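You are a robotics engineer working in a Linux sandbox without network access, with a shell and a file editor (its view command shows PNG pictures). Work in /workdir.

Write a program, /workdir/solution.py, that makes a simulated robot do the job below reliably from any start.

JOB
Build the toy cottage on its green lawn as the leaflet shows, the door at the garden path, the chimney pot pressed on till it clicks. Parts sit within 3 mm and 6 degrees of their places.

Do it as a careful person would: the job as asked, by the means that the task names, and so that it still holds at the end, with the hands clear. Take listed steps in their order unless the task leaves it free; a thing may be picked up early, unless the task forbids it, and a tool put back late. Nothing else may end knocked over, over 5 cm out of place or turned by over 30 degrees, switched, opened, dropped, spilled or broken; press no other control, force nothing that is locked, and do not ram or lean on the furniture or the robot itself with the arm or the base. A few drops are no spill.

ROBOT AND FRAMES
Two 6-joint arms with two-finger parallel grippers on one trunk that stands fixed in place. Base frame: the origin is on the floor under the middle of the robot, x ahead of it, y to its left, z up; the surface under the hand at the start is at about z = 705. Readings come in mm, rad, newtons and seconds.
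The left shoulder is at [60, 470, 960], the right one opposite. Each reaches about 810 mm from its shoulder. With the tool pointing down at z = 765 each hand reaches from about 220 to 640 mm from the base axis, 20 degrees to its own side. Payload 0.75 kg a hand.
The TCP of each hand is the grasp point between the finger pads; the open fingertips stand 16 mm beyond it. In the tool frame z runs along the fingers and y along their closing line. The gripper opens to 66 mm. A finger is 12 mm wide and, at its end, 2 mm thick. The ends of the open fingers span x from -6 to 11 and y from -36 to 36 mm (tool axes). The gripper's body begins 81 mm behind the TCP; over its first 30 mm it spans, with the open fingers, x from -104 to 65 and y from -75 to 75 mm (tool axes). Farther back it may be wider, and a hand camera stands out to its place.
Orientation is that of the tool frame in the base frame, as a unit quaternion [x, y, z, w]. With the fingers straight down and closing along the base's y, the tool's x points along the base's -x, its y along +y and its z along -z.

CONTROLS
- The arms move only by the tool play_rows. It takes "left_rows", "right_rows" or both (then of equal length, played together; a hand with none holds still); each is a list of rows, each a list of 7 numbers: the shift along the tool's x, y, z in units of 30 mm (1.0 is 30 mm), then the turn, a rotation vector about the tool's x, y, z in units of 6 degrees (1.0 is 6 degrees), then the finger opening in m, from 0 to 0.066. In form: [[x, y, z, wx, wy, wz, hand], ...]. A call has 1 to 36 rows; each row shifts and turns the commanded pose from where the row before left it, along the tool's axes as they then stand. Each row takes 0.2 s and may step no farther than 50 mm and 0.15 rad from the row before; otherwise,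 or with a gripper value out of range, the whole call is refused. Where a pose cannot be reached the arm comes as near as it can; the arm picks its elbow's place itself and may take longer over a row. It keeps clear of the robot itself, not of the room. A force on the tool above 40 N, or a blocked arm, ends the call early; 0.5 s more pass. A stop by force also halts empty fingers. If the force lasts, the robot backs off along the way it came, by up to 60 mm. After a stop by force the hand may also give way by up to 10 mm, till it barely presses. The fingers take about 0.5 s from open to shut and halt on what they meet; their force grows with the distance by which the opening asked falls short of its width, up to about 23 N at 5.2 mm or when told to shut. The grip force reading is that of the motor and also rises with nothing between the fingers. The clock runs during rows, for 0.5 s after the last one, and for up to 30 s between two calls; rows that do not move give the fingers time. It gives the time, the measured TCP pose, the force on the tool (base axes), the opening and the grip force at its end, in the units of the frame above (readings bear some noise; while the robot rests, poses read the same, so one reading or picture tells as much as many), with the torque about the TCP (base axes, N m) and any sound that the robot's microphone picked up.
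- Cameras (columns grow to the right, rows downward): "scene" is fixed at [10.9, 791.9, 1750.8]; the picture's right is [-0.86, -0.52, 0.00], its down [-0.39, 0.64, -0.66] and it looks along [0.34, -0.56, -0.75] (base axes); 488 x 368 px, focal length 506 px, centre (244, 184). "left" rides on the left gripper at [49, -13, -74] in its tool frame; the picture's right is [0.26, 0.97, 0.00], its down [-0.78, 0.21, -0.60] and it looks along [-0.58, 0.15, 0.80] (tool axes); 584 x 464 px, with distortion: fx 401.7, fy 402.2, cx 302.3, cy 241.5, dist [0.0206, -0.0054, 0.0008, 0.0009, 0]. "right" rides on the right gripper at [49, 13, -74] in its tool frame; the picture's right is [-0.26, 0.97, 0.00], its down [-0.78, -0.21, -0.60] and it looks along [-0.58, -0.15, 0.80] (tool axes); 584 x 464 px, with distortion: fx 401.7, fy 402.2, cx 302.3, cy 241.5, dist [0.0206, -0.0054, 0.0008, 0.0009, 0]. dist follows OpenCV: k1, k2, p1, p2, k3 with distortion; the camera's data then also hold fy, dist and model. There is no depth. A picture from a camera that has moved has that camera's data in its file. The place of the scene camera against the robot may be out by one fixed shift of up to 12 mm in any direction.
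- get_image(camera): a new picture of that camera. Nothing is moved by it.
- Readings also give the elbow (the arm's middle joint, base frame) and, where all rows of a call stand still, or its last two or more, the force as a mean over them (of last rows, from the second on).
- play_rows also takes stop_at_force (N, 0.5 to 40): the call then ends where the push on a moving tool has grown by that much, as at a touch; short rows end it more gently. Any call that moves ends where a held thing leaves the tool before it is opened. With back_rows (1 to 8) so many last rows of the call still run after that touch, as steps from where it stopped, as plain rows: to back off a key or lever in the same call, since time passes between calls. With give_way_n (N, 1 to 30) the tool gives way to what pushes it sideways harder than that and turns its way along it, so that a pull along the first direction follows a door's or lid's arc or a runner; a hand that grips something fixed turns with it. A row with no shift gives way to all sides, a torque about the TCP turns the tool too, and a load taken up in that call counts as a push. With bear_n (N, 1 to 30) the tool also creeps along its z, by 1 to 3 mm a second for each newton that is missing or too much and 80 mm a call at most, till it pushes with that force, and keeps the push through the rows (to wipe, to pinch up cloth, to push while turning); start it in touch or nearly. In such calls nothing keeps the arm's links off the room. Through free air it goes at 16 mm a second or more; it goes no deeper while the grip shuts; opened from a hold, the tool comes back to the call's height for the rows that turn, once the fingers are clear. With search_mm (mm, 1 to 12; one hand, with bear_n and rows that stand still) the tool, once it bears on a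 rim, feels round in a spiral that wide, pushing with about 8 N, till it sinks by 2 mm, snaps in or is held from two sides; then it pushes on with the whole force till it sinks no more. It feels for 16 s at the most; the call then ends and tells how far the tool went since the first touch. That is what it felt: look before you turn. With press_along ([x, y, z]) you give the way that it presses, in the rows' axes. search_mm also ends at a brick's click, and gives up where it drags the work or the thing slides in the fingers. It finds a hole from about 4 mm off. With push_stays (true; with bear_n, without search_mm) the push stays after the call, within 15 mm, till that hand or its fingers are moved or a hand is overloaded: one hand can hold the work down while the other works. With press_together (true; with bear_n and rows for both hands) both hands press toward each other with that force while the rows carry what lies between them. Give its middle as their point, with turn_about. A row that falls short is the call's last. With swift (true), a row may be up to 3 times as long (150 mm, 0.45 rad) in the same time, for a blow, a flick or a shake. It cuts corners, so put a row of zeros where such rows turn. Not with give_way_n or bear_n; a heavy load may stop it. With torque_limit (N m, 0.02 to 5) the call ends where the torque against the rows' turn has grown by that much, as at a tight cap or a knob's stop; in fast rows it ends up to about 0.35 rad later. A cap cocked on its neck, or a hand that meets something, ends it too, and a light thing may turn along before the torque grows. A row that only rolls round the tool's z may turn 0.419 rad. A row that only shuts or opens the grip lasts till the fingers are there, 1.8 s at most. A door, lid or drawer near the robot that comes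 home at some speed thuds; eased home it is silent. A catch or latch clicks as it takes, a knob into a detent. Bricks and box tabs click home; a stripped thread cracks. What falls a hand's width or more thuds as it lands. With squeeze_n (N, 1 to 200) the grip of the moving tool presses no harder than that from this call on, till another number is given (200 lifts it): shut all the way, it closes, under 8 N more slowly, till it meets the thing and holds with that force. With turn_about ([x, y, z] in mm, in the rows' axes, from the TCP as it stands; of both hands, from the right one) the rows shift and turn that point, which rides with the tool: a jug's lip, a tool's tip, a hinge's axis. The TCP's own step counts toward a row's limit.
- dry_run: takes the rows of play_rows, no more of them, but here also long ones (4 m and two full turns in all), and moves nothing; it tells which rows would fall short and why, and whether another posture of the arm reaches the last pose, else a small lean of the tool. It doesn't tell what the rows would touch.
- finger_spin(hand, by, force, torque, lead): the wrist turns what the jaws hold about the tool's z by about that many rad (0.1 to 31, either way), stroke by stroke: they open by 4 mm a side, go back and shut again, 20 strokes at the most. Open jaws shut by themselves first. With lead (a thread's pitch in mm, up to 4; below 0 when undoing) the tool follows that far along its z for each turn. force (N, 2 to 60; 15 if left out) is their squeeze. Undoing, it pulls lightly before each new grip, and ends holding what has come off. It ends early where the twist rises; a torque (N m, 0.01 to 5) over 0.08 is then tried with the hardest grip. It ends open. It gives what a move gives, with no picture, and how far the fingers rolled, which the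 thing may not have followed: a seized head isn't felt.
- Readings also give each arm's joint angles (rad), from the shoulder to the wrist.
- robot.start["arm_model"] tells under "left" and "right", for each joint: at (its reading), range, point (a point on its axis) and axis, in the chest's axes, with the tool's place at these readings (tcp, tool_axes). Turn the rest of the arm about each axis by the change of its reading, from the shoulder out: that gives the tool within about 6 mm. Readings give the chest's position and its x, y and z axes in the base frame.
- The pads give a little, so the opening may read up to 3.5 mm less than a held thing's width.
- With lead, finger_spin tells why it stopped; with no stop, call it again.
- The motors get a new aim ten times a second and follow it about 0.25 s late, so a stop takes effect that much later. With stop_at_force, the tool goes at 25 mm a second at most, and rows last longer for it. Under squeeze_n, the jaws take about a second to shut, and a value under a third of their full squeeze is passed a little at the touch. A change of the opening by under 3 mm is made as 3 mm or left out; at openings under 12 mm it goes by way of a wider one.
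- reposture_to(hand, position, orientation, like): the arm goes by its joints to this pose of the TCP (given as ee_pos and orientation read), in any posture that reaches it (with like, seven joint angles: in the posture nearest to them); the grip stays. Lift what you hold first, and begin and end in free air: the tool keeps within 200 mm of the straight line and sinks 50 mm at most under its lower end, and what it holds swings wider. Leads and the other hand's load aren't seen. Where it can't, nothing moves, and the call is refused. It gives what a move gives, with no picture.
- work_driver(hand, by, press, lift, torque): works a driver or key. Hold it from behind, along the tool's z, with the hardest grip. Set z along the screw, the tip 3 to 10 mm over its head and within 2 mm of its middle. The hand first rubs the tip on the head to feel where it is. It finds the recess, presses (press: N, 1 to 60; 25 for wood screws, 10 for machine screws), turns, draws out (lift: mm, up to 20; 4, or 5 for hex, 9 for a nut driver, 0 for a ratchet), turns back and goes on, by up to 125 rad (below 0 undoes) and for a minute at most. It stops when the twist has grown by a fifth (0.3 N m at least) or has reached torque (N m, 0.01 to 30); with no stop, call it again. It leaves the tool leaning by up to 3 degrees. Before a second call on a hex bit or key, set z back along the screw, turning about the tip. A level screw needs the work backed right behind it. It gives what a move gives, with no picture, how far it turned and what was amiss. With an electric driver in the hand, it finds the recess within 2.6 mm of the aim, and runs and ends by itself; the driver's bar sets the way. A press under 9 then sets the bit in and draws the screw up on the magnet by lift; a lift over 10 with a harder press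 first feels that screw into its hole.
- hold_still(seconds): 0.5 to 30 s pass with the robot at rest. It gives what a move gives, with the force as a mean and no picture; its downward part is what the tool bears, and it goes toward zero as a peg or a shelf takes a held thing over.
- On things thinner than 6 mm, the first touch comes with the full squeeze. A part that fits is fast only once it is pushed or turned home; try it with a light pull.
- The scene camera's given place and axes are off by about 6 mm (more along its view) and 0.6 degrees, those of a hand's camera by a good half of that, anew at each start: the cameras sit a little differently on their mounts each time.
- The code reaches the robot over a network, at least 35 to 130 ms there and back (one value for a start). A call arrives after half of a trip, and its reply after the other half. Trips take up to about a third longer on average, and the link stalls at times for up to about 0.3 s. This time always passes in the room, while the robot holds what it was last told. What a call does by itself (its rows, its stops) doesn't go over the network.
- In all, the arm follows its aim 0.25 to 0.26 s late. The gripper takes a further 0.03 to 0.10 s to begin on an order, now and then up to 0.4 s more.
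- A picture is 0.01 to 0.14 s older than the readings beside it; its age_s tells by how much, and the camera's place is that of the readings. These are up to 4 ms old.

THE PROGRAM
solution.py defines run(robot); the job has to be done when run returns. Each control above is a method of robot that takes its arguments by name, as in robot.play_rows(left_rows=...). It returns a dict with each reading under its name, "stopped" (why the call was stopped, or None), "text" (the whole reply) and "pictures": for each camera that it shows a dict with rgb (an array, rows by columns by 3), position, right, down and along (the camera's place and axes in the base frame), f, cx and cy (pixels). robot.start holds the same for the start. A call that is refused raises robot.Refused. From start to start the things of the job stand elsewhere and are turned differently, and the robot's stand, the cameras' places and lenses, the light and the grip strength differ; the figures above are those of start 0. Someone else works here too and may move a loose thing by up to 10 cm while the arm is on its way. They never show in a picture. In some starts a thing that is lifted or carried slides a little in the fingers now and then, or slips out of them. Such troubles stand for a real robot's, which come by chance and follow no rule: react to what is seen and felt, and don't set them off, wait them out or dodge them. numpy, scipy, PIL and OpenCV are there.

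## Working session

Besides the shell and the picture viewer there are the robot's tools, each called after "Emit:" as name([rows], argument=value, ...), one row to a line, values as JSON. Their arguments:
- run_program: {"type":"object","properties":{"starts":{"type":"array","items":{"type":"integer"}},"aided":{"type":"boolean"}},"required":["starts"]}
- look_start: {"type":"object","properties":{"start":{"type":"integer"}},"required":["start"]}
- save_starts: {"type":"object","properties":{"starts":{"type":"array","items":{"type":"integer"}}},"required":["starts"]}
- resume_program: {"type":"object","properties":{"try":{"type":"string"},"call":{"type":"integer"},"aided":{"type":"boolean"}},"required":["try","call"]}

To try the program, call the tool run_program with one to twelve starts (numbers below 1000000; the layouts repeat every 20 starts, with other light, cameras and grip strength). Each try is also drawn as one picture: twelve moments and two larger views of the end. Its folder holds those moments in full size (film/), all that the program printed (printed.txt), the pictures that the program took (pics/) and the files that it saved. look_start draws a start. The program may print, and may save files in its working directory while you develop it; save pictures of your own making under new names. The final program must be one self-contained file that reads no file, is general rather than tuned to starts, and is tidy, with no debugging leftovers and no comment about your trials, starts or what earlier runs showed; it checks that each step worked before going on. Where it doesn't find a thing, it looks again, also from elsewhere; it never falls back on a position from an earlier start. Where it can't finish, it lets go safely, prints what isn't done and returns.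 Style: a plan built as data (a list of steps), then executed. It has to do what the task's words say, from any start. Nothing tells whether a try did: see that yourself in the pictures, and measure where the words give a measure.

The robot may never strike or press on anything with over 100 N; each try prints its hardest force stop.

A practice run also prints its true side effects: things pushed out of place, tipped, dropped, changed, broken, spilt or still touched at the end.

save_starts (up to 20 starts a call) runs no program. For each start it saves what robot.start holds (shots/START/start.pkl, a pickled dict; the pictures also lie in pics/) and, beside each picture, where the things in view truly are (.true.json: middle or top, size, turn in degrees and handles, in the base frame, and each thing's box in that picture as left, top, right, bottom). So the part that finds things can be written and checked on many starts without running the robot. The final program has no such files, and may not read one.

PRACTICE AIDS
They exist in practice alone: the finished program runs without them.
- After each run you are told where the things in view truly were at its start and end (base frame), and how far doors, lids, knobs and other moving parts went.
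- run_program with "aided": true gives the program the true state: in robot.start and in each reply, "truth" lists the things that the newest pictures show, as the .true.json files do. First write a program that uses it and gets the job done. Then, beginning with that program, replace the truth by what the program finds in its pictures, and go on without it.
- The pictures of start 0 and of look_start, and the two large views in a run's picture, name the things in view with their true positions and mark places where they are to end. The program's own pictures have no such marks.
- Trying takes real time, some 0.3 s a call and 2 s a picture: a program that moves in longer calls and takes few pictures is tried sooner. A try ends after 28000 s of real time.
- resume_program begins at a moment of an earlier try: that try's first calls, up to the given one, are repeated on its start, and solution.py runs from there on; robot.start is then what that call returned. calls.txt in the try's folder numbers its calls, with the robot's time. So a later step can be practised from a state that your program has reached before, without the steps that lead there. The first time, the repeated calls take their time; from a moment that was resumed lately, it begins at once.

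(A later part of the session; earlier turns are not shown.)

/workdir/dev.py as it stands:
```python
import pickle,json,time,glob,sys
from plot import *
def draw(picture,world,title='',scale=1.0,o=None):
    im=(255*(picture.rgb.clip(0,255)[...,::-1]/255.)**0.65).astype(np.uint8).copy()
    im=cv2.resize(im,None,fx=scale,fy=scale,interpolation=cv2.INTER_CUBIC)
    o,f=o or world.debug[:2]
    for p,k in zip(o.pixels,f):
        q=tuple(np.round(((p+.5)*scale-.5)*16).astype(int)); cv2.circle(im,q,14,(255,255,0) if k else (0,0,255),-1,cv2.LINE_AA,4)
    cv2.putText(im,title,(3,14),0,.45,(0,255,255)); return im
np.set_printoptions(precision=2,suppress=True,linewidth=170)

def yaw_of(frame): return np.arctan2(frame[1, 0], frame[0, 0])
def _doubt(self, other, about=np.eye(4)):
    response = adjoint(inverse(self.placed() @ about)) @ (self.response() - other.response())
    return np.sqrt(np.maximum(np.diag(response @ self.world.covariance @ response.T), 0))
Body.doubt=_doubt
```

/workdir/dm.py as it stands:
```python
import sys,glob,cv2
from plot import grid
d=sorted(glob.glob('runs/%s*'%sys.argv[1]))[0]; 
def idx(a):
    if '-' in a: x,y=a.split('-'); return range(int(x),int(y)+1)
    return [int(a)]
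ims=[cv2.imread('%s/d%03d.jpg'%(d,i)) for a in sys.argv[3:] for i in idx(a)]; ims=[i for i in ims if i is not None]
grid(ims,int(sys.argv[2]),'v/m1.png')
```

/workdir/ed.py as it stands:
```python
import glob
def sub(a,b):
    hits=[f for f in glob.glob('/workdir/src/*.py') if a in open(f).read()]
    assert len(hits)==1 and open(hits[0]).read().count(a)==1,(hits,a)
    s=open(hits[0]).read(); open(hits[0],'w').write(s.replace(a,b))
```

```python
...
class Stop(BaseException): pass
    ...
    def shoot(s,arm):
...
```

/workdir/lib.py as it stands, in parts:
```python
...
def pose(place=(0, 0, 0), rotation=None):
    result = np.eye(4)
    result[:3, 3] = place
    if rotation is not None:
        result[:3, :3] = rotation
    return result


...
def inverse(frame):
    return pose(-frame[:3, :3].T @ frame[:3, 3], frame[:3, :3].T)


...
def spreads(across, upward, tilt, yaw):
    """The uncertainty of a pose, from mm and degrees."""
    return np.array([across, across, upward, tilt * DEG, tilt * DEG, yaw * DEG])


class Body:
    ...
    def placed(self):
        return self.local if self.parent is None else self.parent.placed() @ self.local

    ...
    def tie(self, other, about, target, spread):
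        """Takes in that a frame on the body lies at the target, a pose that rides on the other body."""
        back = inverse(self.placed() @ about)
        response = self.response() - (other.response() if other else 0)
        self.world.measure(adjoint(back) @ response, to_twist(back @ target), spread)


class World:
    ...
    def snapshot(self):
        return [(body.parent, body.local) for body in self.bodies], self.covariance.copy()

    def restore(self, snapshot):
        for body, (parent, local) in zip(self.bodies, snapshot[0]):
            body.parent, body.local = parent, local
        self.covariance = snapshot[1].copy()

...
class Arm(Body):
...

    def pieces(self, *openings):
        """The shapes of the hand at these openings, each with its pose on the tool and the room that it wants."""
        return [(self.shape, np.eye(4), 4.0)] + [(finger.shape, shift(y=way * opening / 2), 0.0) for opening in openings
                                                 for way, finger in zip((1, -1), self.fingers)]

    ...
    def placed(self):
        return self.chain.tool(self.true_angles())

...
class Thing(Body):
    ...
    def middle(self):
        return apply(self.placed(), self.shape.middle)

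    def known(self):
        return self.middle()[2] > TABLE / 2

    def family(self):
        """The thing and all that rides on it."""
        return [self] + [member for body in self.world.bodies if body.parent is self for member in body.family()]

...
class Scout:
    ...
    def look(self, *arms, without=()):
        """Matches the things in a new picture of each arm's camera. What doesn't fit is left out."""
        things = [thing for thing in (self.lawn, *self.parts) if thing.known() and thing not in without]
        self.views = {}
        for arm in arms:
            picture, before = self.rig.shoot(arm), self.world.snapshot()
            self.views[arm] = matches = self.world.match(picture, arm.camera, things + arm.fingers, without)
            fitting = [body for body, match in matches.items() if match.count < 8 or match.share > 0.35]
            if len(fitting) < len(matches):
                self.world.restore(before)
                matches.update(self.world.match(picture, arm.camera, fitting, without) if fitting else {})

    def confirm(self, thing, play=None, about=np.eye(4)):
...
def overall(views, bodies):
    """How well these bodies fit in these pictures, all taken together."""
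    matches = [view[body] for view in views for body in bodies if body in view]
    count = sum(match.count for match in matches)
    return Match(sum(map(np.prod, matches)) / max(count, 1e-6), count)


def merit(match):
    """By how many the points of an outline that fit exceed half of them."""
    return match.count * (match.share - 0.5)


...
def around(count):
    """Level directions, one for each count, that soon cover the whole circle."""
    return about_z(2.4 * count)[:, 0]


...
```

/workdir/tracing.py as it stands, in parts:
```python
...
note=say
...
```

```bash
cd /workdir && python3 dm.py 064_start7019 3 125 127 135 136 138 149; awk '/===== stand post 1/,/===== stand post 3/' runs/064_start7019/trace.txt | cut -c1-190 | grep "right\|SEATED\|moved"; sed -n 1,212p src/c_world.py
```

```text
  match d025 call 33 right lawn 0.29/180 post 0.12/48 post 0.20/19 white panel 0.56/18 finger 0.96/69 finger 1.00/70
  match d026 call 33 right post 0.49/28 white panel 0.60/15 finger 0.96/69 finger 1.00/70
  match d028 call 33 right post 0.02/33
  match d029 call 33 right post 0.08/29
  match d032 call 33 right lawn 0.19/166
  match d033 call 33 right lawn 0.21/168
  match d036 call 36 right lawn 0.19/148 post 0.26/73 post 0.45/29 white panel 0.60/15 finger 0.95/58 finger 1.00/70
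  match d037 call 36 right post 0.47/29 post 0.00/5 white panel 0.60/15 finger 0.90/60 finger 1.00/70
  match d039 call 36 right post 0.23/81
  match d040 call 36 right post 0.97/61
  match d043 call 36 right lawn 0.18/151
  match d044 call 36 right lawn 0.96/145
  match d047 call 41 right lawn 0.20/149 post 0.28/75 post 0.46/29 white panel 0.60/15 finger 0.95/58 finger 1.00/70
  match d048 call 41 right post 0.47/28 post 0.00/5 white panel 0.60/15 finger 0.90/59 finger 1.00/70
  match d050 call 41 right post 0.27/78
  match d051 call 41 right post 0.95/64
  match d054 call 41 right lawn 0.20/151
  match d055 call 41 right lawn 0.95/145
  match d058 call 52 right lawn 0.19/150 post 0.36/69 post 0.48/28 white panel 0.57/14 finger 0.96/56 finger 1.00/70
  match d059 call 52 right post 0.12/72 post 0.46/28 post 0.00/2 white panel 0.54/14 finger 0.90/59 finger 1.00/70
  match d061 call 52 right post 0.14/71
  match d062 call 52 right post 0.22/77
  match d065 call 52 right lawn 0.03/163
  match d066 call 52 right lawn 0.18/157
  match d069 call 55 right lawn 0.03/163 post 0.25/63 post 0.46/28 white panel 0.47/14 finger 0.91/57 finger 1.00/70
  match d070 call 55 right post 0.46/27 white panel 0.50/14 finger 0.91/57 finger 1.00/70
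  match d072 call 55 right post 0.27/63
  match d073 call 55 right post 0.28/65
  match d076 call 55 right lawn 0.03/163
  match d077 call 55 right lawn 0.18/157
  match d080 call 55 right post 0.25/64
  match d081 call 58 right lawn 0.03/162 post 0.23/68 post 0.46/27 post 0.00/4 white panel 0.50/14 finger 0.94/69 finger 1.00/70
  match d082 call 58 right post 0.46/27 post 0.00/4 white panel 0.50/14 finger 0.94/69 finger 1.00/70
  match d084 call 59 right post 0.82/86
  match d087 call 59 right post 0.22/67
SEATED post True [ 0.01 -0.04 -0.3  -0.1   0.08  0.08] [0.51 0.51 1.29 0.35 0.37 0.7 ]
  match d092 call 75 right lawn 0.47/165 post 0.17/58 post 0.10/9 post 0.53/33 yellow panel 0.00/2 white panel 0.00/5 roof 0.71/6 finger 1.00/69 finger 1.00/70
  match d093 call 75 right lawn 0.48/170 post 0.54/34 white panel 0.00/5 roof 1.00/7 finger 1.00/69 finger 1.00/70
  match d095 call 75 right lawn 0.52/168 post 0.00/61
  match d096 call 75 right lawn 0.79/164 post 0.84/58
  match d099 call 78 right lawn 0.52/135 post 0.00/61 post 0.06/68 post 0.10/10 post 0.63/34 white panel 0.00/5 roof 1.00/6 finger 0.98/62 finger 1.00/70
  match d100 call 78 right lawn 0.53/133 post 0.63/34 white panel 0.00/5 roof 1.00/6 finger 0.98/62 finger 1.00/70
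  match d102 call 78 right post 0.05/68
  match d103 call 78 right post 0.79/68
moved post Match(share=np.float64(0.5093984029903789), count=np.float64(144.69257225808667)) Match(share=np.float64(0.6646600254335415), count=np.float64(165.9124373392189))
  match d106 call 78 right lawn 0.56/139 post 0.00/59
  match d107 call 78 right lawn 0.70/131 post 0.80/53
  match d110 call 85 right lawn 0.65/130 post 0.38/58 post 0.95/72 post 0.44/15 post 0.51/34 white panel 0.20/5 roof 1.00/5 finger 1.00/59 finger 1.00/70
  match d112 call 89 right lawn 0.66/132 post 0.36/58 post 0.84/71 post 0.44/15 post 0.60/34 white panel 0.00/5 roof 1.00/5 finger 0.98/58 finger 1.00/70
  match d114 call 97 right lawn 0.66/131 post 0.38/58 post 0.79/61 post 0.44/15 post 0.63/34 white panel 0.00/5 roof 1.00/5 finger 1.00/53 finger 1.00/70
  match d116 call 100 right lawn 0.70/130 post 0.38/58 post 0.76/57 post 0.44/15 post 0.63/34 white panel 0.00/5 roof 1.00/5 finger 1.00/48 finger 1.00/70
  match d118 call 100 right post 0.92/61
  match d119 call 103 right lawn 0.70/133 post 0.38/58 post 0.95/65 post 0.50/15 post 0.63/34 white panel 0.40/5 roof 1.00/7 finger 1.00/60 finger 1.00/70
SEATED post True [-0.03 -0.7  -1.13 -0.38  0.14  0.54] [0.51 0.27 1.05 0.21 0.4  0.56]


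# ---------------------------------------------------------------- what is known of the room

Outline = namedtuple("Outline", "pixels normals inner outer weights blur per_twist owners")
Match = namedtuple("Match", "share count")


def spreads(across, upward, tilt, yaw):
    """The uncertainty of a pose, from mm and degrees."""
    return np.array([across, across, upward, tilt * DEG, tilt * DEG, yaw * DEG])


class Body:
    """A rigid thing whose pose on its parent is known with some uncertainty."""

    def __init__(self, world, name, parent, local, spread, shape=None):
        self.world, self.name, self.parent, self.local, self.shape = world, name, parent, local, shape
        self.slot = world.add(self, spread)

    def root(self):
        return self if self.parent is None else self.parent.root()

    def placed(self):
        return self.local if self.parent is None else self.parent.placed() @ self.local

    def response(self):
        """The twist of the body, in the base frame, for each unit of error in the world's state."""
        result = np.zeros((6, len(self.world.covariance))) if self.parent is None else self.parent.response()
        result[:, self.slot] += adjoint(self.placed())
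        return result

    def correct(self, error):
        self.local = self.local @ from_twist(error)

    def loosen(self, spread, about=np.eye(4)):
        """Allows for the body having moved by about that much, in the given frame on it."""
        moved = adjoint(about) * spread
        self.world.covariance[self.slot, self.slot] += moved @ moved.T

    def put(self, parent, local, spread, about=np.eye(4)):
        """Replaces what is known of the body."""
        self.parent, self.local = parent, local
        self.world.covariance[self.slot] = 0
        self.world.covariance[:, self.slot] = 0
        self.loosen(spread, about)

    def hang_on(self, parent):
        """Lets the body ride on another one from now on, where it is."""
        placed = self.placed()
        change = np.eye(len(self.world.covariance))
        change[self.slot] = adjoint(inverse(placed)) @ (self.response() - (parent.response() if parent else 0))
        self.world.covariance = change @ self.world.covariance @ change.T
        self.parent, self.local = parent, inverse(parent.placed()) @ placed if parent else placed

    def tie(self, other, about, target, spread):
        """Takes in that a frame on the body lies at the target, a pose that rides on the other body."""
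        back = inverse(self.placed() @ about)
        response = self.response() - (other.response() if other else 0)
        self.world.measure(adjoint(back) @ response, to_twist(back @ target), spread)


class World:
    """A Kalman filter over all bodies, corrected by the outlines that pictures show."""

    POINT_SPACING = 5.0
    POINTS_ALIKE = 8.0

    def __init__(self):
        self.bodies = []
        self.covariance = np.zeros((0, 0))
        self.random = np.random.default_rng(0)

    def add(self, body, spread):
        size = len(self.covariance)
        slot = slice(size, size + len(spread))
        self.covariance = np.pad(self.covariance, (0, len(spread)))
        self.covariance[slot, slot] = np.diag(np.square(spread))
        self.bodies.append(body)
        return slot

    def snapshot(self):
        return [(body.parent, body.local) for body in self.bodies], self.covariance.copy()

    def restore(self, snapshot):
        for body, (parent, local) in zip(self.bodies, snapshot[0]):
            body.parent, body.local = parent, local
        self.covariance = snapshot[1].copy()

    def correct(self, error):
        for body in self.bodies:
            body.correct(error[body.slot])

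    def measure(self, response, residual, spread):
        """Takes in a linear measurement of the state's error."""
        cross = self.covariance @ response.T
        gain = cross @ np.linalg.inv(response @ cross + np.diag(np.square(spread)))
        self.correct(gain @ residual)
        self.covariance = self.covariance - gain @ cross.T

    def cast(self, origin, rays, without=()):
        far, colour = np.full(len(rays), np.inf), np.zeros(len(rays), int)
        for body in self.bodies:
            if body.shape and body not in without:
                back = inverse(body.placed())
                its_far, its_colour = body.shape.cast(apply(back, origin), rays @ back[:3, :3].T)
                colour = np.where(its_far < far, its_colour, colour)
                far = np.minimum(far, its_far)
        return far, colour

    def outline(self, picture, camera, bodies, without=()):
        """The points of the bodies' outlines at which the picture should show a change of colour."""
        view = camera.placed()
        eye, axes = view[:3, 3], view[:3, :3]
        pieces = []
        for number, body in enumerate(bodies):
            placed = body.placed()
            points, normals, colours, weights = body.shape.outline(apply(inverse(placed), eye),
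                                                                   self.POINT_SPACING / picture.focal[0])
            pieces.append(((apply(placed, points) - eye) @ axes, normals @ placed[:3, :3].T @ axes, colours,
                           weights, np.full(len(points), number)))
        points, normals, inner, weights, owners = map(np.concatenate, zip(*pieces))
        pixels, normals = picture.project(points), unit(normals[:, :2])
        keep = np.flatnonzero((points[:, 2] > 15) & picture.holds(pixels))
        sides = np.vstack([pixels[keep] + side * normals[keep] for side in (-0.02, -2.0, 2.5)])
        far, colour = (a.reshape(3, -1) for a in self.cast(eye, picture.rays(sides) @ axes.T, without))
        distance = np.linalg.norm(points[keep], axis=1)
        seen = ((far[0] > distance - 1.5) & (colour[0] == inner[keep]) & (colour[1] == inner[keep])
                & (colour[2] != inner[keep]) & (far[2] > distance - 10))
        keep, outer = keep[seen], colour[2][seen]
        points, normals, owners = points[keep], normals[keep], owners[keep]
        depth = points[:, 2:]
        pull = normals * picture.focal / depth
        pull = np.hstack([pull, -(pull * points[:, :2]).sum(1, keepdims=True) / depth]) @ axes.T
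        per_twist = np.hstack([pull, np.cross(points @ axes.T + eye, pull)])
        blur = np.hypot(0.45, 0.15 * picture.focal[0] / depth[:, 0])
        return Outline(pixels[keep], normals, inner[keep], outer, weights[keep], blur, per_twist, owners)

    def response(self, outline, camera, bodies):
        """How many pixels each point of the outline moves for each unit of error in the state."""
        result, of_camera = np.zeros((len(outline.owners), len(self.covariance))), camera.response()
        for number, body in enumerate(bodies):
            own = outline.owners == number
            result[own] = outline.per_twist[own] @ (body.response() - of_camera)
        return result

    def insight(self, picture, camera, bodies, frame):
        """For each body, the information on its twist in this frame that a picture would give."""
        outline = self.outline(picture, camera, bodies)
        sharpness = np.sqrt(outline.weights / self.POINTS_ALIKE) / outline.blur
        rows = outline.per_twist @ adjoint(frame) * sharpness[:, None]
        return np.array([rows[outline.owners == k].T @ rows[outline.owners == k] for k in range(len(bodies))])

    def match(self, picture, camera, bodies, without=()):
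        """Corrects the state by a picture, and tells for each body how well its outline fits."""
        before = self.snapshot()
        values, vectors = np.linalg.eigh(self.covariance)
        root = vectors * np.sqrt(np.maximum(values, 0))
        state = np.zeros(len(root))
        for reach in (1.0, 0.25, 0.0):
            outline = self.outline(picture, camera, bodies, without)
            if len(outline.pixels) < 8:
                self.restore(before)
                return {body: Match(0.0, 0.0) for body in bodies}
            response = self.response(outline, camera, bodies) @ root
            doubt = reach * np.minimum(np.linalg.norm(response, axis=1), 25)
            offsets, suits = picture.find_edges(outline.pixels, outline.normals, outline.inner, outline.outer,
                                                int(2.5 * np.percentile(doubt, 95)) + 4)
            offsets = offsets + (response @ state)[:, None]
            state, information = self.settle(outline, response, offsets, suits, doubt, state, reach == 1.0)
            self.restore(before)
            self.correct(root @ state)
        self.covariance = root @ np.linalg.solve(np.eye(len(root)) + information, root.T)
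        near = np.abs(offsets - (response @ state)[:, None]) < 1.0 + outline.blur[:, None]
        fits = (near & (suits > 0.2)).any(1) * outline.weights
        self.debug = (outline, fits, state)
        counts = [outline.weights[outline.owners == k].sum() for k in range(len(bodies))]
        return {body: Match(fits[outline.owners == k].sum() / max(counts[k], 1e-6), counts[k])
                for k, body in enumerate(bodies)}

    def settle(self, outline, response, offsets, suits, doubt, state, widely):
        """The whitened state that best lays the outline on the edges found, and the information gained."""
        values, vectors = np.linalg.eigh(response.T @ response)
        basis = vectors[:, values > 0.5]
        reduced = response @ basis
        offsets = offsets - (response @ state - reduced @ (basis.T @ state))[:, None]
        weights = outline.weights / self.POINTS_ALIKE

        def likeness(guess, width):
            return suits * np.exp(-0.5 * ((offsets - (guess @ reduced.T)[..., None]) / width[:, None]) ** 2)

        def score(guess, width):
            return np.log(0.08 + likeness(guess, width).sum(-1)) @ weights - 0.5 * (guess ** 2).sum(-1)

        guesses = [basis.T @ state]
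        if widely and np.percentile(doubt, 90) > 2.5:
            draws = self.random.normal(size=(400, basis.shape[1]))
            order = np.argsort(-score(draws, np.hypot(1.0, 0.4 * doubt)) - 0.4 * (draws ** 2).sum(1))
            guesses += list(draws[order[:7]])
        results = []
        for number, guess in enumerate(guesses):
            for share in (1.0, 0.7, 0.5, 0.35, 0.25, 0.17, 0.1, 0.05, 0.0, 0.0, 0.0)[2 if number else 0:]:
                width = np.hypot(1.6 * outline.blur, share * doubt)
                like = likeness(guess, width)
                like /= 0.08 + like.sum(1, keepdims=True)
                strength = weights * (1.6 / width) ** 2
                information = (reduced.T * (strength * like.sum(1))) @ reduced
                guess = np.linalg.solve(np.eye(len(guess)) + information,
                                        reduced.T @ (strength * (like * offsets).sum(1)))
            results.append((score(guess, width), guess, information))
        _, guess, information = max(results, key=lambda result: result[0])
        return basis @ guess, basis @ information @ basis.T
```

View /workdir/v/m1.png

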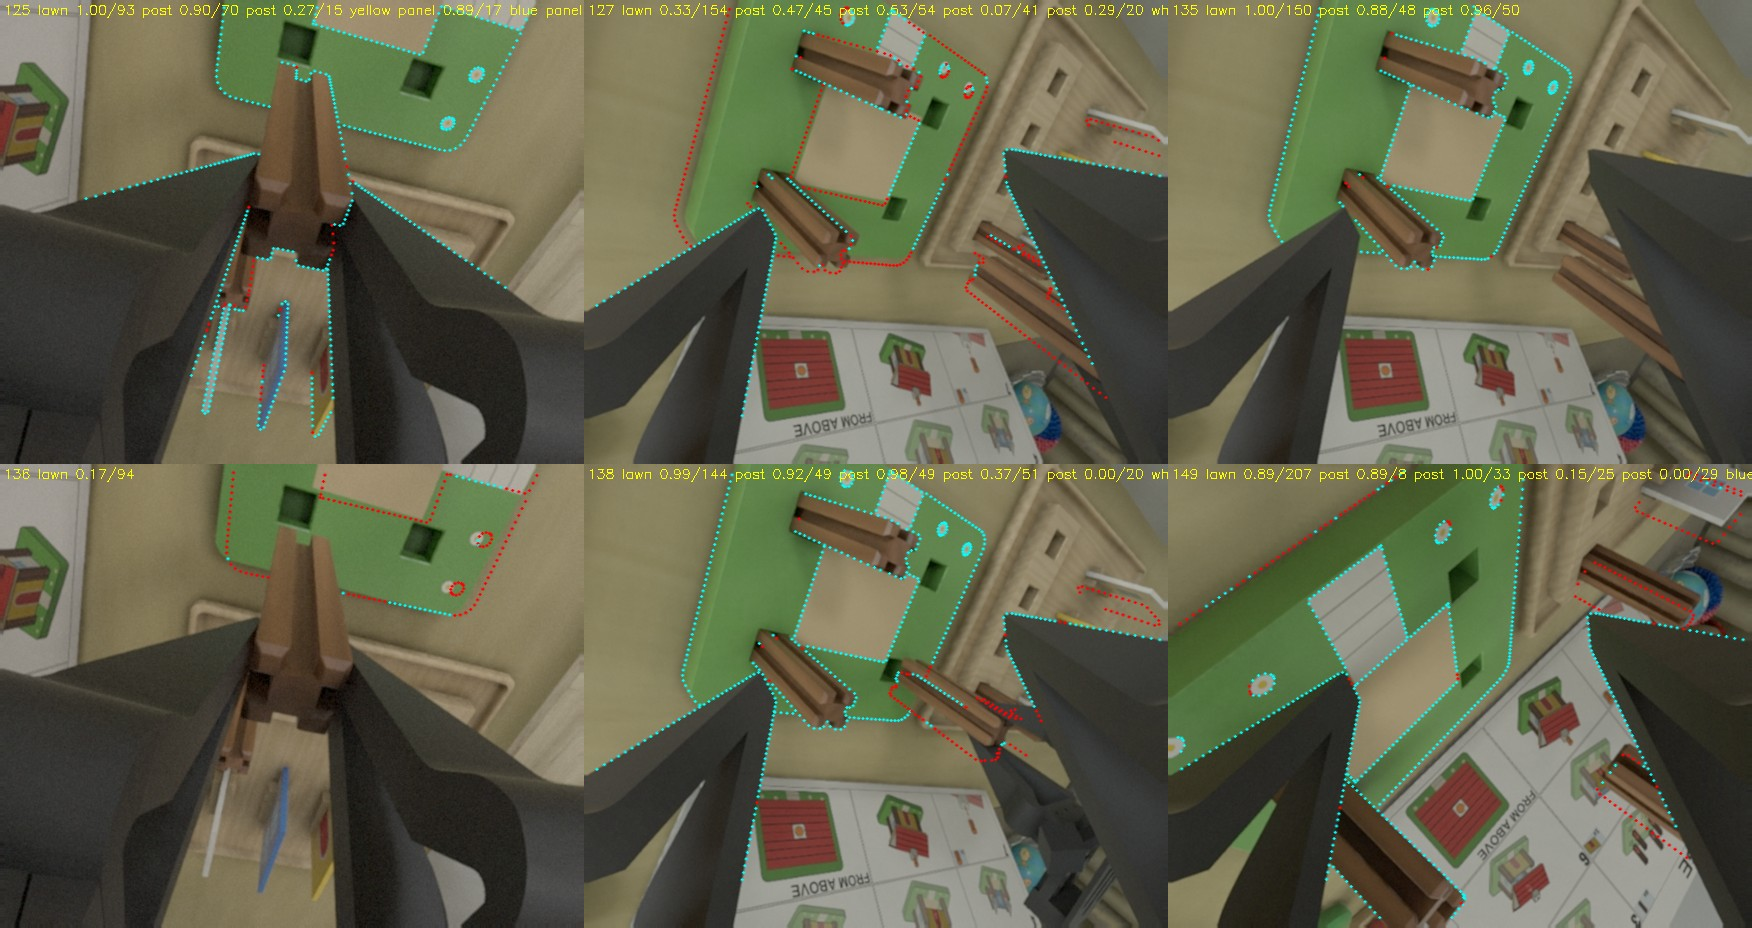

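```bash
cd /workdir && sed -n 1,62p runs/064_start7019/trace.txt | cut -c1-200; python3 dm.py 064_start7019 3 8 14 25 26 44 36; cat t89.py; cat ghost.py
```

```text
  match d001 call 0 left finger 0.94/72 finger 1.00/70
  match d002 call 0 right finger 1.00/69 finger 1.00/70
===== find the rack
  match d003 call 2 left finger 1.00/72 finger 0.99/70
  match d004 call 2 left post 0.82/25 post 0.91/21 post 0.84/18 post 0.96/23 white panel 0.87/22 yellow panel 1.00/16 blue panel 0.92/38 white panel 1.00/27 finger 1.00/72 finger 0.99/70
   spot rack 0.38 [391. 325. 716.] [ 0. -0.  1.] -85 0.92/193
  match d005 call 4 left finger 1.00/72 finger 0.96/70
  match d006 call 4 left post 0.79/27 post 0.75/27 post 0.92/25 post 0.95/18 white panel 0.73/14 yellow panel 0.97/39 blue panel 0.88/41 white panel 0.97/30 finger 1.00/72 finger 0.96/70
   spot rack 0.41 [394. 325. 716.] [-0. -0.  1.] -85 0.88/223
===== find the roof
  match d007 call 6 right finger 1.00/69 finger 1.00/70
  match d008 call 6 right roof 0.99/125 finger 1.00/69 finger 1.00/70
   spot roof 0.66 [ 376. -276.  749.] [0.01 0.03 1.  ] 156 0.99/125
  match d009 call 6 right roof 0.99/125 finger 1.00/69 finger 1.00/70
   spot roof 0.59 [ 378. -277.  749.] [0.   0.03 1.  ] -23 0.99/125
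  match d010 call 8 right finger 1.00/69 finger 1.00/70
  match d011 call 8 right roof 1.00/190 finger 1.00/69 finger 1.00/70
   spot roof 0.72 [ 378. -272.  749.] [-0.    0.02  1.  ] 156 1.00/190
  match d012 call 8 right roof 1.00/190 finger 1.00/69 finger 1.00/70
   spot roof 0.64 [ 378. -273.  750.] [-0.    0.02  1.  ] -23 1.00/190
===== find the lawn
  match d013 call 10 right post 0.11/8 post 0.00/4 roof 1.00/19 finger 0.99/69 finger 0.77/70
  match d014 call 10 right post 0.00/5 roof 1.00/19 finger 0.99/69 finger 0.77/70
  match d015 call 10 right lawn 0.99/175 finger 0.99/69 finger 0.77/70
   spot lawn 0.70 [405.  58. 716.] [0. 0. 1.] -89 0.99/175
  match d016 call 13 left finger 0.99/72 finger 0.99/70
  match d017 call 13 left lawn 1.00/221 finger 0.99/72 finger 0.99/70
   spot lawn 0.66 [425.  40. 716.] [ 0. -0.  1.] -86 1.00/221
===== stand post 1 in a socket
pickup left 0.8 [   0.      7.09   90.6   114.04 -114.04   24.24]
  match d018 call 16 left lawn 0.00/15 post 0.89/52 post 0.80/47 post 0.98/42 post 0.91/10 white panel 1.00/24 finger 1.00/81 finger 0.97/78
  match d019 call 16 left post 0.89/52 post 0.77/47 post 0.98/42 post 0.91/10 white panel 1.00/24 finger 1.00/81 finger 0.97/78
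  match d020 call 19 left lawn 0.00/8 post 0.96/52 post 0.84/43 post 1.00/8 white panel 1.00/21 finger 1.00/81 finger 0.99/78
  match d021 call 19 left post 0.96/52 post 0.84/43 post 1.00/8 white panel 1.00/21 finger 1.00/81 finger 0.99/78
gripped 19.1 [-0.64  0.48  0.11  0.21 -0.1   0.08]
  match d022 call 26 left lawn 0.00/15 post 0.95/60 post 0.77/43 post 0.81/30 white panel 1.00/27 finger 1.00/57 finger 0.94/67
  match d023 call 26 left post 0.95/60 post 0.77/43 post 0.81/30 white panel 1.00/27 finger 1.00/57 finger 0.94/67
put left 0.4 [ -7.62   0.19  90.99 176.02   0.06  37.56]
vantage [-0.46  0.71  1.56 -0.92  1.04  0.91]
  match d024 call 32 left lawn 0.99/88 post 0.94/61 finger 1.00/57 finger 1.00/67
  match d025 call 33 right lawn 0.29/180 post 0.12/48 post 0.20/19 white panel 0.56/18 finger 0.96/69 finger 1.00/70
  match d026 call 33 right post 0.49/28 white panel 0.60/15 finger 0.96/69 finger 1.00/70
  match d027 call 33 left post 0.94/62
  match d028 call 33 right post 0.02/33
  match d029 call 33 right post 0.08/29
  match d030 call 33 left post 0.89/76
  match d031 call 33 left lawn 0.99/88
  match d032 call 33 right lawn 0.19/166
  match d033 call 33 right lawn 0.21/168
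  match d034 call 33 left lawn 0.99/88
  match d035 call 35 left lawn 0.99/118 post 0.92/61 finger 1.00/57 finger 0.99/67
  match d036 call 36 right lawn 0.19/148 post 0.26/73 post 0.45/29 white panel 0.60/15 finger 0.95/58 finger 1.00/70
  match d037 call 36 right post 0.47/29 post 0.00/5 white panel 0.60/15 finger 0.90/60 finger 1.00/70
  match d038 call 36 left post 0.92/61
  match d039 call 36 right post 0.23/81
  match d040 call 36 right post 0.97/61
  match d041 call 36 left post 0.13/83
  match d042 call 36 left lawn 0.99/118
  match d043 call 36 right lawn 0.18/151
  match d044 call 36 right lawn 0.96/145
  match d045 call 36 left lawn 0.36/103
align 0 [1.21 0.19 6.21 0.03 0.01 0.34]
import sys,ghost,numpy as np
rb,G=ghost.load(sys.argv[1],int(sys.argv[2]),out='/tmp/gh_'+sys.argv[1][-4:])
B=G['Builder']; _w=B.watch
def watch(s,arm):
    _w(s,arm); lawn=s.scout.lawn.placed(); inv,ap=G['inverse'],G['apply']
    if 'panel' in arm.held.name:
        t=ap(inv(lawn),s.post_tops()); f=np.array([ap(p.local,(0,0,0)) for p in s.scout.posts]); h=arm.held.shape.high[0]
        print('  TOPS',np.round(t,1).tolist(),'FEET',np.round(f,1).tolist())
        print('  CORNERS',np.round(ap(inv(lawn)@arm.held.placed(),np.array([(h,0,0),(-h,0,0)])),1).tolist(),'doubt',G['tw'](arm.held.doubt(s.scout.lawn)),'inhand',G['tw'](G['to_twist'](G['inverse'](arm.held.local))))
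        print('  LAWN',lawn[:3,3],G['yaw_of'](lawn)/G['DEG'],'cams',[G['tw'](G['to_twist'](inv(a.mounts[0])@a.camera.local)) for a in s.rig.arms])
B.watch=watch
try: G['run'](rb)
except ghost.Stop: pass
"""Runs the estimator of the current sources over the pictures of a try made by a final build."""
import pickle,glob,json,sys,os,numpy as np
from PIL import Image
class Stop(BaseException): pass
def load(run,last,patch=None,out='/tmp/gh'):
    d=os.path.abspath(sorted(glob.glob('/workdir/runs/%s*'%run))[0]); n=int(d.split('start')[-1])
    src=''.join(open(f).read() for f in sorted(glob.glob('/workdir/src/*.py')))+open('/workdir/dev.py').read().replace('from plot import *','')
    os.makedirs(out,exist_ok=True); G={}; exec(compile(src,'lib','exec'),G)
    pics=sorted(p for p in glob.glob(d+'/pics/*.json') if '/000_' not in p and 'true' not in p)
    S=dict(p=0,n=0,num=0); G['S']=S
    G['note']=print; G['tw']=lambda t: np.r_[t[:3],t[3:]/G['DEG']]
    class Robot:
        class Refused(Exception): pass
        start=pickle.load(open(f'/workdir/shots/{n}/start.pkl','rb'))
    Rig,Arm,World=G['Rig'],G['Arm'],G['World']
    def steer(s,arm,goals): arm.take_in(goals[-1]); arm.aim=goals[-1]
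    def command(s,arm,aim): arm.take_in(aim-arm.lags(aim).mean(0)); arm.aim=aim
    def grip(s,arm,opening,newtons=200):
        arm.asked=float(opening); new=opening if opening else (arm.held.width if arm.held else arm.opening-12)-(1.1 if newtons>10 else 0.2)
        for way,f in zip((1,-1),arm.fingers): f.local=G['shift'](y=way*(new-arm.opening)/2)@f.local
        arm.opening=new
    def shoot(s,arm):
        f=pics[S['p']]; S['num']=int(os.path.basename(f).split('_')[0])
        if S['num']>last: raise Stop()
        assert arm.name in os.path.basename(f),(f,arm.name)
        S['p']+=1; dd=json.load(open(f)); dd['rgb']=np.array(Image.open(f[:-4]+'png').convert('RGB'))
        arm.picture=arm.develop(dd); new=arm.chain.nearest(arm.picture.given@G['inverse'](arm.mounts[0]),arm.angles)
        jump=G['gap'](arm.chain.tool(new),arm.chain.tool(arm.angles))
        if jump[0]>6: print('   JUMP',S['num'],jump)
        arm.take_in(new); return arm.picture
    Rig.steer,Rig.command,Rig.grip,Rig.shoot=steer,command,grip,shoot
    Rig.play=lambda *a,**k: None
    _m=World.match
    def match(s,picture,camera,bodies,*a,**k):
        s.debug=None; r=_m(s,picture,camera,bodies,*a,**k); S['n']+=1
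        txt=' '.join('%s %.2f/%d'%(b.name,m.share,m.count) for b,m in r.items() if m.count>2)
        print('  match d%03d pic %d'%(S['n'],S['num']),camera.parent.name,txt)
        if s.debug: G['cv2'].imwrite(out+'/d%03d.jpg'%S['n'],G['draw'](picture,s,'%d %s'%(S['n'],txt)),[1,92])
        return r
    World.match=match
    return Robot(),G
if __name__=='__main__':
    rb,G=load(sys.argv[1],int(sys.argv[2]),out='/tmp/gh_'+sys.argv[1][-4:])
    try: G['run'](rb)
    except Stop: pass
```

View /workdir/v/m1.png

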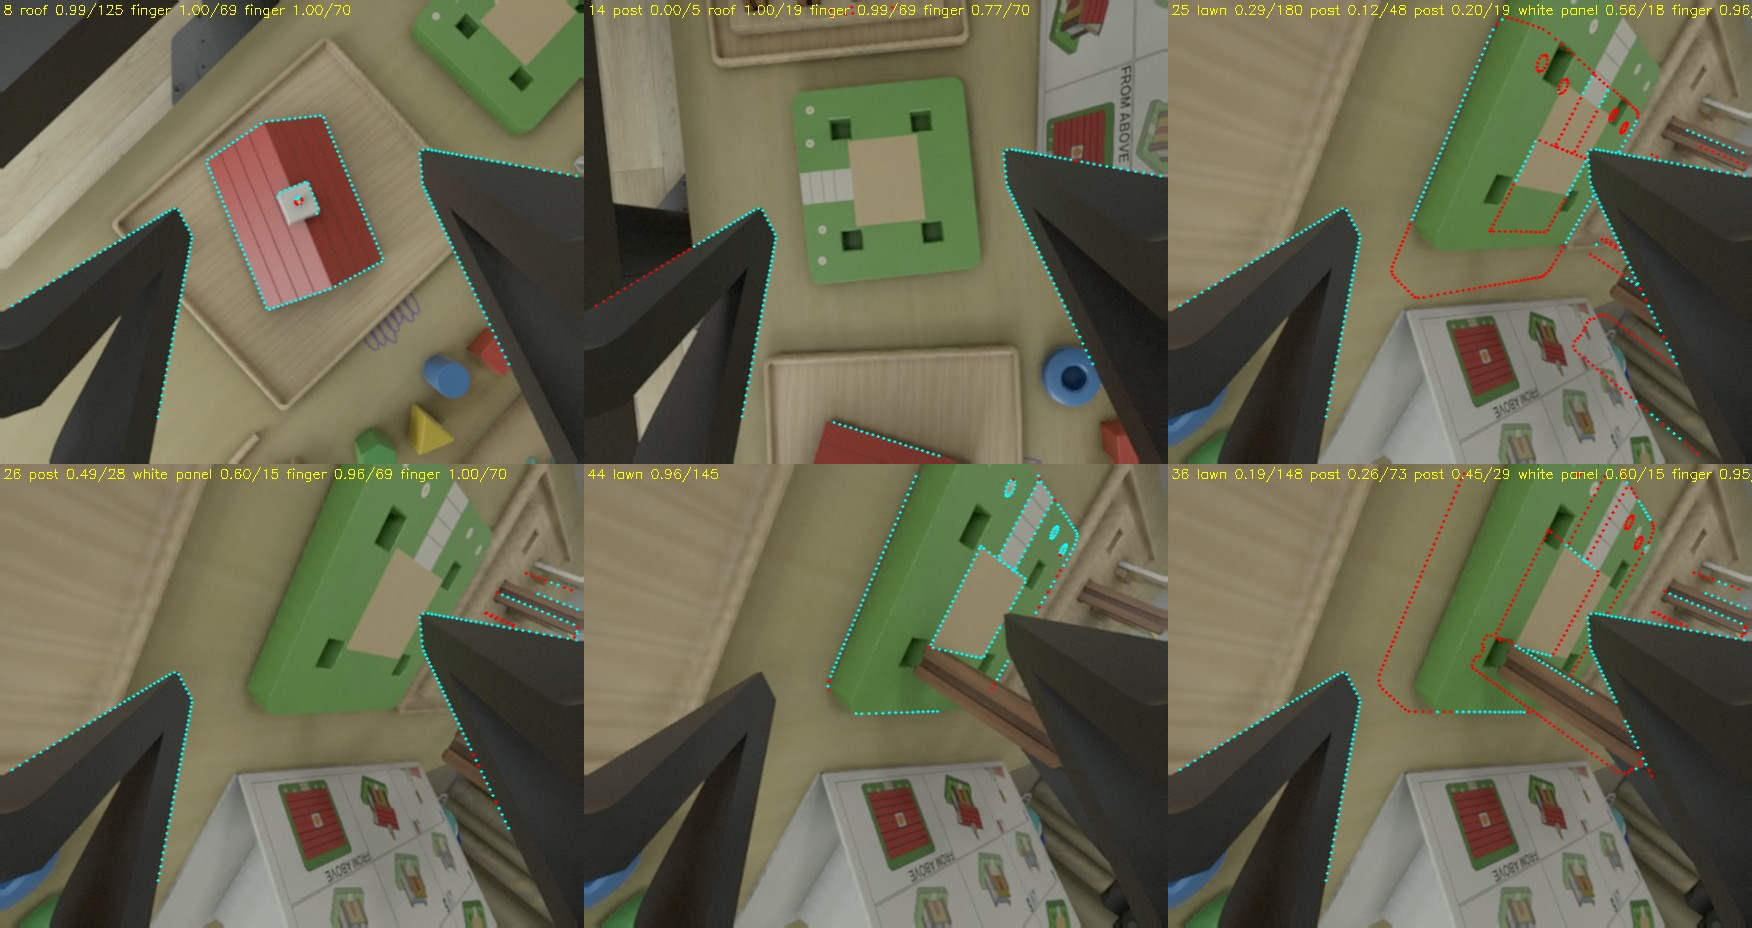

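```bash
cd /workdir && cat tracing.py; ls *.py | tr '\n' ' '; ls runs/064_start7019 | grep -v "^d[0-9]"; ls runs/064_start7019/pics | head -8; ls shots | tr '\n' ' '; grep -l "raw.pkl" *.py
```

```text
# ---- development tracing
TR={'raw':[],'n':0,'steer':[],'calls':0,'truth':None,'log':open('trace.txt','w'),'t0':time.process_time()}
def say(*a): print(*a,file=TR['log'],flush=True)
note=say
def tw(t): return np.r_[t[:3],t[3:]/DEG]
_match=World.match
def match(self,picture,camera,bodies,*a,**k):
    before=[b.placed() for b in bodies]; self.debug=None
    r=_match(self,picture,camera,bodies,*a,**k); TR['n']+=1
    txt=' '.join('%s %.2f/%d'%(b.name,m.share,m.count) for b,m in r.items() if m.count>2)
    say('  match d%03d call %d'%(TR['n'],TR['calls']),camera.parent.name,txt)
    if self.debug and not TR.get('quiet'): cv2.imwrite('d%03d.jpg'%TR['n'],draw(picture,self,'%d %s'%(TR['n'],txt)),[1,90])
    return r
World.match=match
class Spy:
    def __init__(s,robot,rig): s.r=robot; s.rig=rig; s.Refused=robot.Refused; s.start=robot.start
    def __getattr__(s,control):
        def f(**k):
            try: r=getattr(s.r,control)(**k)
            except Exception as e: say('  REFUSED',control,str(e)[:100],k.get('hand'),np.round(k.get('position',0)),np.array(k.get('like',0))); raise
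            if control=='get_image': return r
            TR['calls']+=1; TR['raw'].append((control,k,{a:b for a,b in r.items() if a not in ('pictures','truth','text')},[(a.aim,a.chain.own(r[a.name+'_joint angles'])) for a in s.rig.arms]))
            extra=[l for l in r['text'].split('\n') if l.strip() and 'joints allow' not in l and not l.startswith(('head pan','left_','right_','clock','chest','truth','left joints','right joints'))]
            if r['stopped'] or extra: say('  call',TR['calls'],control,'stopped',r['stopped'],str(extra)[:400])
            return r
        return f
_init=Rig.__init__
def init(self,robot): _init(self,robot); self.robot=Spy(robot,self)
Rig.__init__=init
_shoot=Rig.shoot
def shoot(self,arm):
    TR['calls']+=1; p=_shoot(self,arm); TR['raw'].append(('shoot',arm.name,p.given,[(a.aim,a.angles) for a in self.arms])); return p
Rig.shoot=shoot
_steer=Rig.steer
def steer(self,arm,goals,*a,**k):
    a0,aim0=arm.angles,arm.aim; r=_steer(self,arm,goals,*a,**k); TR['steer'].append((arm.name,a0,aim0,goals[-1],arm.aim,arm.angles,arm.load,len(goals),arm.force)); return r
Rig.steer=steer
def truth(robot,name):
    return [t for t in robot.start['truth'] if name in t['name']]
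def true_pose(t,dz=0): return pose((t['centre'][0],t['centre'][1],t['foot_top_z'][0]+dz),about_z(t['yaw']*DEG))
def finish(): pickle.dump(TR['raw'],open('raw.pkl','wb')); pickle.dump(TR['steer'],open('steer.pkl','wb')); say('cpu',time.process_time()-TR['t0'])
_look=Scout.look
TR['col']=[]
def look(self,*arms,without=()):
    _look(self,*arms,without=without)
    for k,arm in enumerate(arms):
        bodies=list(self.views[arm]); o=self.world.outline(arm.picture,arm.camera,bodies,without)
        TR['col'].append(dict(call=TR['calls']-len(arms)+k+1,arm=arm.name,tint=arm.picture.tint,o={a:np.float32(b) if b.dtype==float else b for a,b in o._asdict().items() if a!='per_twist'},names=[b.name for b in bodies],held=[b.root() in self.rig.arms for b in bodies],m=[tuple(self.views[arm][b]) for b in bodies]))
Scout.look=look
_finish=finish
def finish(): pickle.dump(TR['col'],open('col.pkl','wb')); _finish()
aid.py dev.py dm.py ed.py ex1.py ex10.py ex11.py ex12.py ex13.py ex14.py ex15.py ex16.py ex17.py ex18.py ex19.py ex2.py ex20.py ex21.py ex22.py ex23.py ex3.py ex4.py ex5.py ex6.py ex7.py ex8.py ex9.py fake.py fit.py ghost.py gm.py kin.py lib.py lib0.py mont.py plot.py pm.py probe.py pz.py replay.py rw.py shapes0.py solution.py t1.py t10.py t11.py t12.py t13.py t14.py t15.py t16.py t17.py t18.py t19.py t2.py t20.py t21.py t22.py t23.py t24.py t25.py t26.py t27.py t3.py t30.py t31.py t32.py t33.py t34.py t35.py t36.py t37.py t38.py t39.py t4.py t40.py t41.py t42.py t5.py t50.py t51.py t52.py t53.py t54.py t6.py t60.py t61.py t62.py t7.py t70.py t71.py t8.py t80.py t81.py t82.py t83.py t84.py t85.py t86.py t87.py t88.py t89.py t9.py t90.py t91.py t92.py tracing.py calls.txt
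col.pkl
film
film.png
pics
printed.txt
raw.pkl
solution.py
steer.pkl
trace.txt
000_left.json
000_left.png
000_right.json
000_right.png
000_scene.json
000_scene.png
002_left.json
002_left.png
0 1 10 11 113 12 13 14 15 16 17 18 19 2 200 3 4 5 6 6004 6008 6009 7 8 9 replay.py
rw.py
solution.py
t32.py
t34.py
t35.py
t36.py
t39.py
t40.py
t41.py
t50.py
t90.py
tracing.py
```

Emit:
save_starts(starts=[7019,7000,7001,7002,7003,7004,7005,7006,7007,7008,7009])

```text
shots/7019: start.pkl, pics/000_scene.true.json, pics/000_right.true.json, pics/000_left.true.json
shots/7000: start.pkl, pics/000_scene.true.json, pics/000_right.true.json, pics/000_left.true.json
shots/7001: start.pkl, pics/000_scene.true.json, pics/000_right.true.json, pics/000_left.true.json
shots/7002: start.pkl, pics/000_scene.true.json, pics/000_right.true.json, pics/000_left.true.json
shots/7003: start.pkl, pics/000_scene.true.json, pics/000_right.true.json, pics/000_left.true.json
shots/7004: start.pkl, pics/000_scene.true.json, pics/000_right.true.json, pics/000_left.true.json
shots/7005: start.pkl, pics/000_scene.true.json, pics/000_right.true.json, pics/000_left.true.json
shots/7006: start.pkl, pics/000_scene.true.json, pics/000_right.true.json, pics/000_left.true.json
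shots/7007: start.pkl, pics/000_scene.true.json, pics/000_right.true.json, pics/000_left.true.json
shots/7008: start.pkl, pics/000_scene.true.json, pics/000_right.true.json, pics/000_left.true.json
shots/7009: start.pkl, pics/000_scene.true.json, pics/000_right.true.json, pics/000_left.true.json
```

```bash
cd /workdir && cp -r src old/src_j && python3 - <<'E'
from ed import sub
sub('''        """Matches the things in a new picture of each arm's camera. What doesn't fit is left out."""
        things = [thing for thing in (self.lawn, *self.parts) if thing.known() and thing not in without]
        self.views = {}
        for arm in arms:
            picture, before = self.rig.shoot(arm), self.world.snapshot()
            self.views[arm] = matches = self.world.match(picture, arm.camera, things + arm.fingers, without)
            fitting = [body for body, match in matches.items() if match.count < 8 or match.share > 0.35]
            if len(fitting) < len(matches):
                self.world.restore(before)
                matches.update(self.world.match(picture, arm.camera, fitting, without) if fitting else {})
''','''        """Matches the things in a new picture of each arm's camera."""
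        for arm in arms:
            self.rig.shoot(arm)
        before = self.world.snapshot()
        self.views = {arm: self.weigh(arm, without) for arm in arms}
        odd = [arm for arm, view in self.views.items() if not shows(view, self.lawn.family(), 0.6, 40)]
        if len(arms) == 2 and len(odd) == 1:
            self.reconcile(*odd, before)

    def weigh(self, arm, without=()):
        """Corrects the state by the arm's picture. What doesn't fit is left out, the more of it if little does."""
        things = [thing for thing in (self.lawn, *self.parts) if thing.known() and thing not in without]
        before = self.world.snapshot()
        matches = self.world.match(arm.picture, arm.camera, things + arm.fingers, without)
        sound = shows(matches, things, 0.4, 60)
        fitting = [body for body, match in matches.items()
                   if (sound if match.count < 8 else match.share > (0.35 if sound else 0.7))]
        if len(fitting) < len(matches):
            self.world.restore(before)
            matches.update(self.world.match(arm.picture, arm.camera, fitting, without) if fitting else {})
        return matches

    def reconcile(self, arm, before):
        """Seeks anew the error of an arm whose picture alone doesn't fit the cottage, from the state before the look.

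        The new state is kept only if both pictures then fit both the cottage and what is held.
        """
        world, lawn, other, after = self.world, self.lawn, self.rig.other(arm), self.world.snapshot()
        held = [each.held for each in self.rig.arms if each.held]
        for count in range(20):
            world.restore(before)
            arm.distrust()
            across = pose(lawn.middle(), arm.camera.placed()[:3, :3])
            guess = across @ pose(12 * np.sqrt(count) * around(count))
            lawn.tie(arm.camera, inverse(lawn.placed()) @ across, guess, spreads(9, 500, 90, 90))
            views = {arm: self.weigh(arm)}
            if shows(views[arm], lawn.family(), 0.75, 0):
                views[other] = self.weigh(other)
                if all(shows(view, lawn.family(), 0.75, 20) and shows(view, held, 0.6, 20) for view in views.values()):
                    note('RECONCILED', arm.name, count)
                    self.views.update(views)
                    return
                break
        note('NOT RECONCILED', arm.name, count)
        world.restore(after)
''')
sub('''def merit(match):''','''def shows(view, bodies, share, count):
    """Whether more than this share of the bodies' outline fits a picture, or fewer than so many points are in it."""
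    match = overall([view], bodies)
    return match.share > share or match.count < count


def merit(match):''')
sub('''    def pieces(self, *openings):''','''    def distrust(self):
        """Allows for the fixed error and that under load being other than they were found."""
        self.world.covariance[self.slot, self.slot] += np.diag(np.r_[self.FIXED, self.LOADED, np.zeros(6)] ** 2) / 3

    def pieces(self, *openings):''')
E
python3 ghost.py 064_start7019 75 2>&1 | awk '/stand post 1/,0' | cut -c1-170 | head -70
```

```text
===== stand post 1 in a socket
pickup left 0.8 [   0.      7.09   90.6   114.04 -114.04   24.24]
  match d018 pic 19 left lawn 0.00/15 post 0.88/52 post 0.77/47 post 0.98/42 post 0.91/10 white panel 1.00/24 finger 1.00/81 finger 0.97/78
  match d019 pic 19 left post 0.89/52 post 0.77/47 post 0.98/42 post 0.91/10 white panel 1.00/24 finger 1.00/81 finger 0.97/78
  match d020 pic 22 left lawn 0.00/7 post 0.98/52 post 0.81/41 post 1.00/8 white panel 1.00/21 finger 1.00/81 finger 0.99/78
gripped 18.9 [ 0.   -0.   -0.01  0.   -0.    0.  ]
  match d021 pic 31 left lawn 0.03/15 post 0.95/60 post 0.79/43 post 0.78/30 white panel 1.00/27 finger 1.00/57 finger 0.94/65
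  match d022 pic 31 left post 0.95/60 post 0.77/43 post 0.81/30 white panel 1.00/27 finger 1.00/57 finger 0.94/65
put left 0.4 [ -7.62   0.19  90.89 176.02   0.06  37.55]
vantage [-0.46  0.71  1.56 -0.92  1.04  0.91]
   JUMP 39 (np.float64(9.405522079362743), np.float64(0.013707775815030687))
   JUMP 40 (np.float64(7.746306081907097), np.float64(0.016216066638470517))
  match d023 pic 40 left lawn 0.99/88 post 0.94/61 post 0.67/3 finger 1.00/57 finger 0.99/67
  match d024 pic 40 right lawn 0.98/156 post 1.00/16 post 0.78/40 white panel 0.58/12 yellow panel 0.00/6 finger 0.97/69 finger 1.00/70
  match d025 pic 44 left lawn 0.99/118 post 0.91/74 finger 1.00/57 finger 0.99/65
  match d026 pic 44 right lawn 0.98/146 post 0.97/64 post 0.78/40 white panel 0.58/12 yellow panel 0.00/6 finger 0.98/59 finger 1.00/70
align 0 [0.44 0.16 6.92 0.2  0.53 0.33]
  match d027 pic 49 left lawn 1.00/113 post 0.89/62 finger 1.00/57 finger 1.00/65
  match d028 pic 49 right lawn 0.98/143 post 0.99/68 post 0.83/40 white panel 0.58/12 yellow panel 0.00/7 finger 1.00/56 finger 1.00/70
align 1 [0.98 0.64 1.36 0.06 0.54 0.3 ]
ease [-0.01 -0.03  0.08  0.35  0.27  0.1 ] [ 0.7 -0.3 -0.1]
  match d029 pic 62 left lawn 1.00/115 post 0.87/66 finger 0.98/64 finger 0.97/69
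  match d030 pic 62 right lawn 0.98/144 post 0.95/60 post 0.83/40 white panel 0.55/11 yellow panel 0.00/7 finger 0.96/55 finger 1.00/70
entered [ 1.57  0.64 11.08  1.7  -0.29 -0.07]
lower [ 0.03 -0.02  0.01 -0.   -0.01  0.  ] [ 0.7 -0.3 -0.1]
  match d031 pic 66 left lawn 1.00/118 post 0.94/64 finger 1.00/65 finger 0.97/70
  match d032 pic 66 right lawn 0.98/142 post 0.98/54 post 0.86/40 white panel 0.55/11 yellow panel 0.00/7 finger 0.98/54 finger 1.00/70
  match d033 pic 66 left post 0.90/79
  match d034 pic 66 right post 0.97/58
PREFER 0.96/119 0.93/137 4.3
PLANTED [ 1.2   0.59  3.92  1.75 -0.31 -0.19]
  match d035 pic 70 right lawn 0.98/143 post 0.98/58 post 0.81/40 white panel 0.55/11 yellow panel 0.00/7 finger 0.98/63 finger 1.00/70
  match d036 pic 70 left lawn 0.99/124 post 0.96/48 finger 0.99/81 finger 1.00/78
SEATED post True [ 0.32 -0.31  0.2  -0.24 -0.06 -0.25] [0.3  0.49 0.36 0.32 0.23 0.56]
===== stand post 2 in a socket
pickup left 0.2 [ -5.27   0.    92.34 179.56  -0.    12.56]
  match d037 pic 74 left post 0.86/54 post 0.71/54 post 0.83/22 white panel 0.67/50 yellow panel 0.87/64 finger 0.98/81 finger 0.78/78
```

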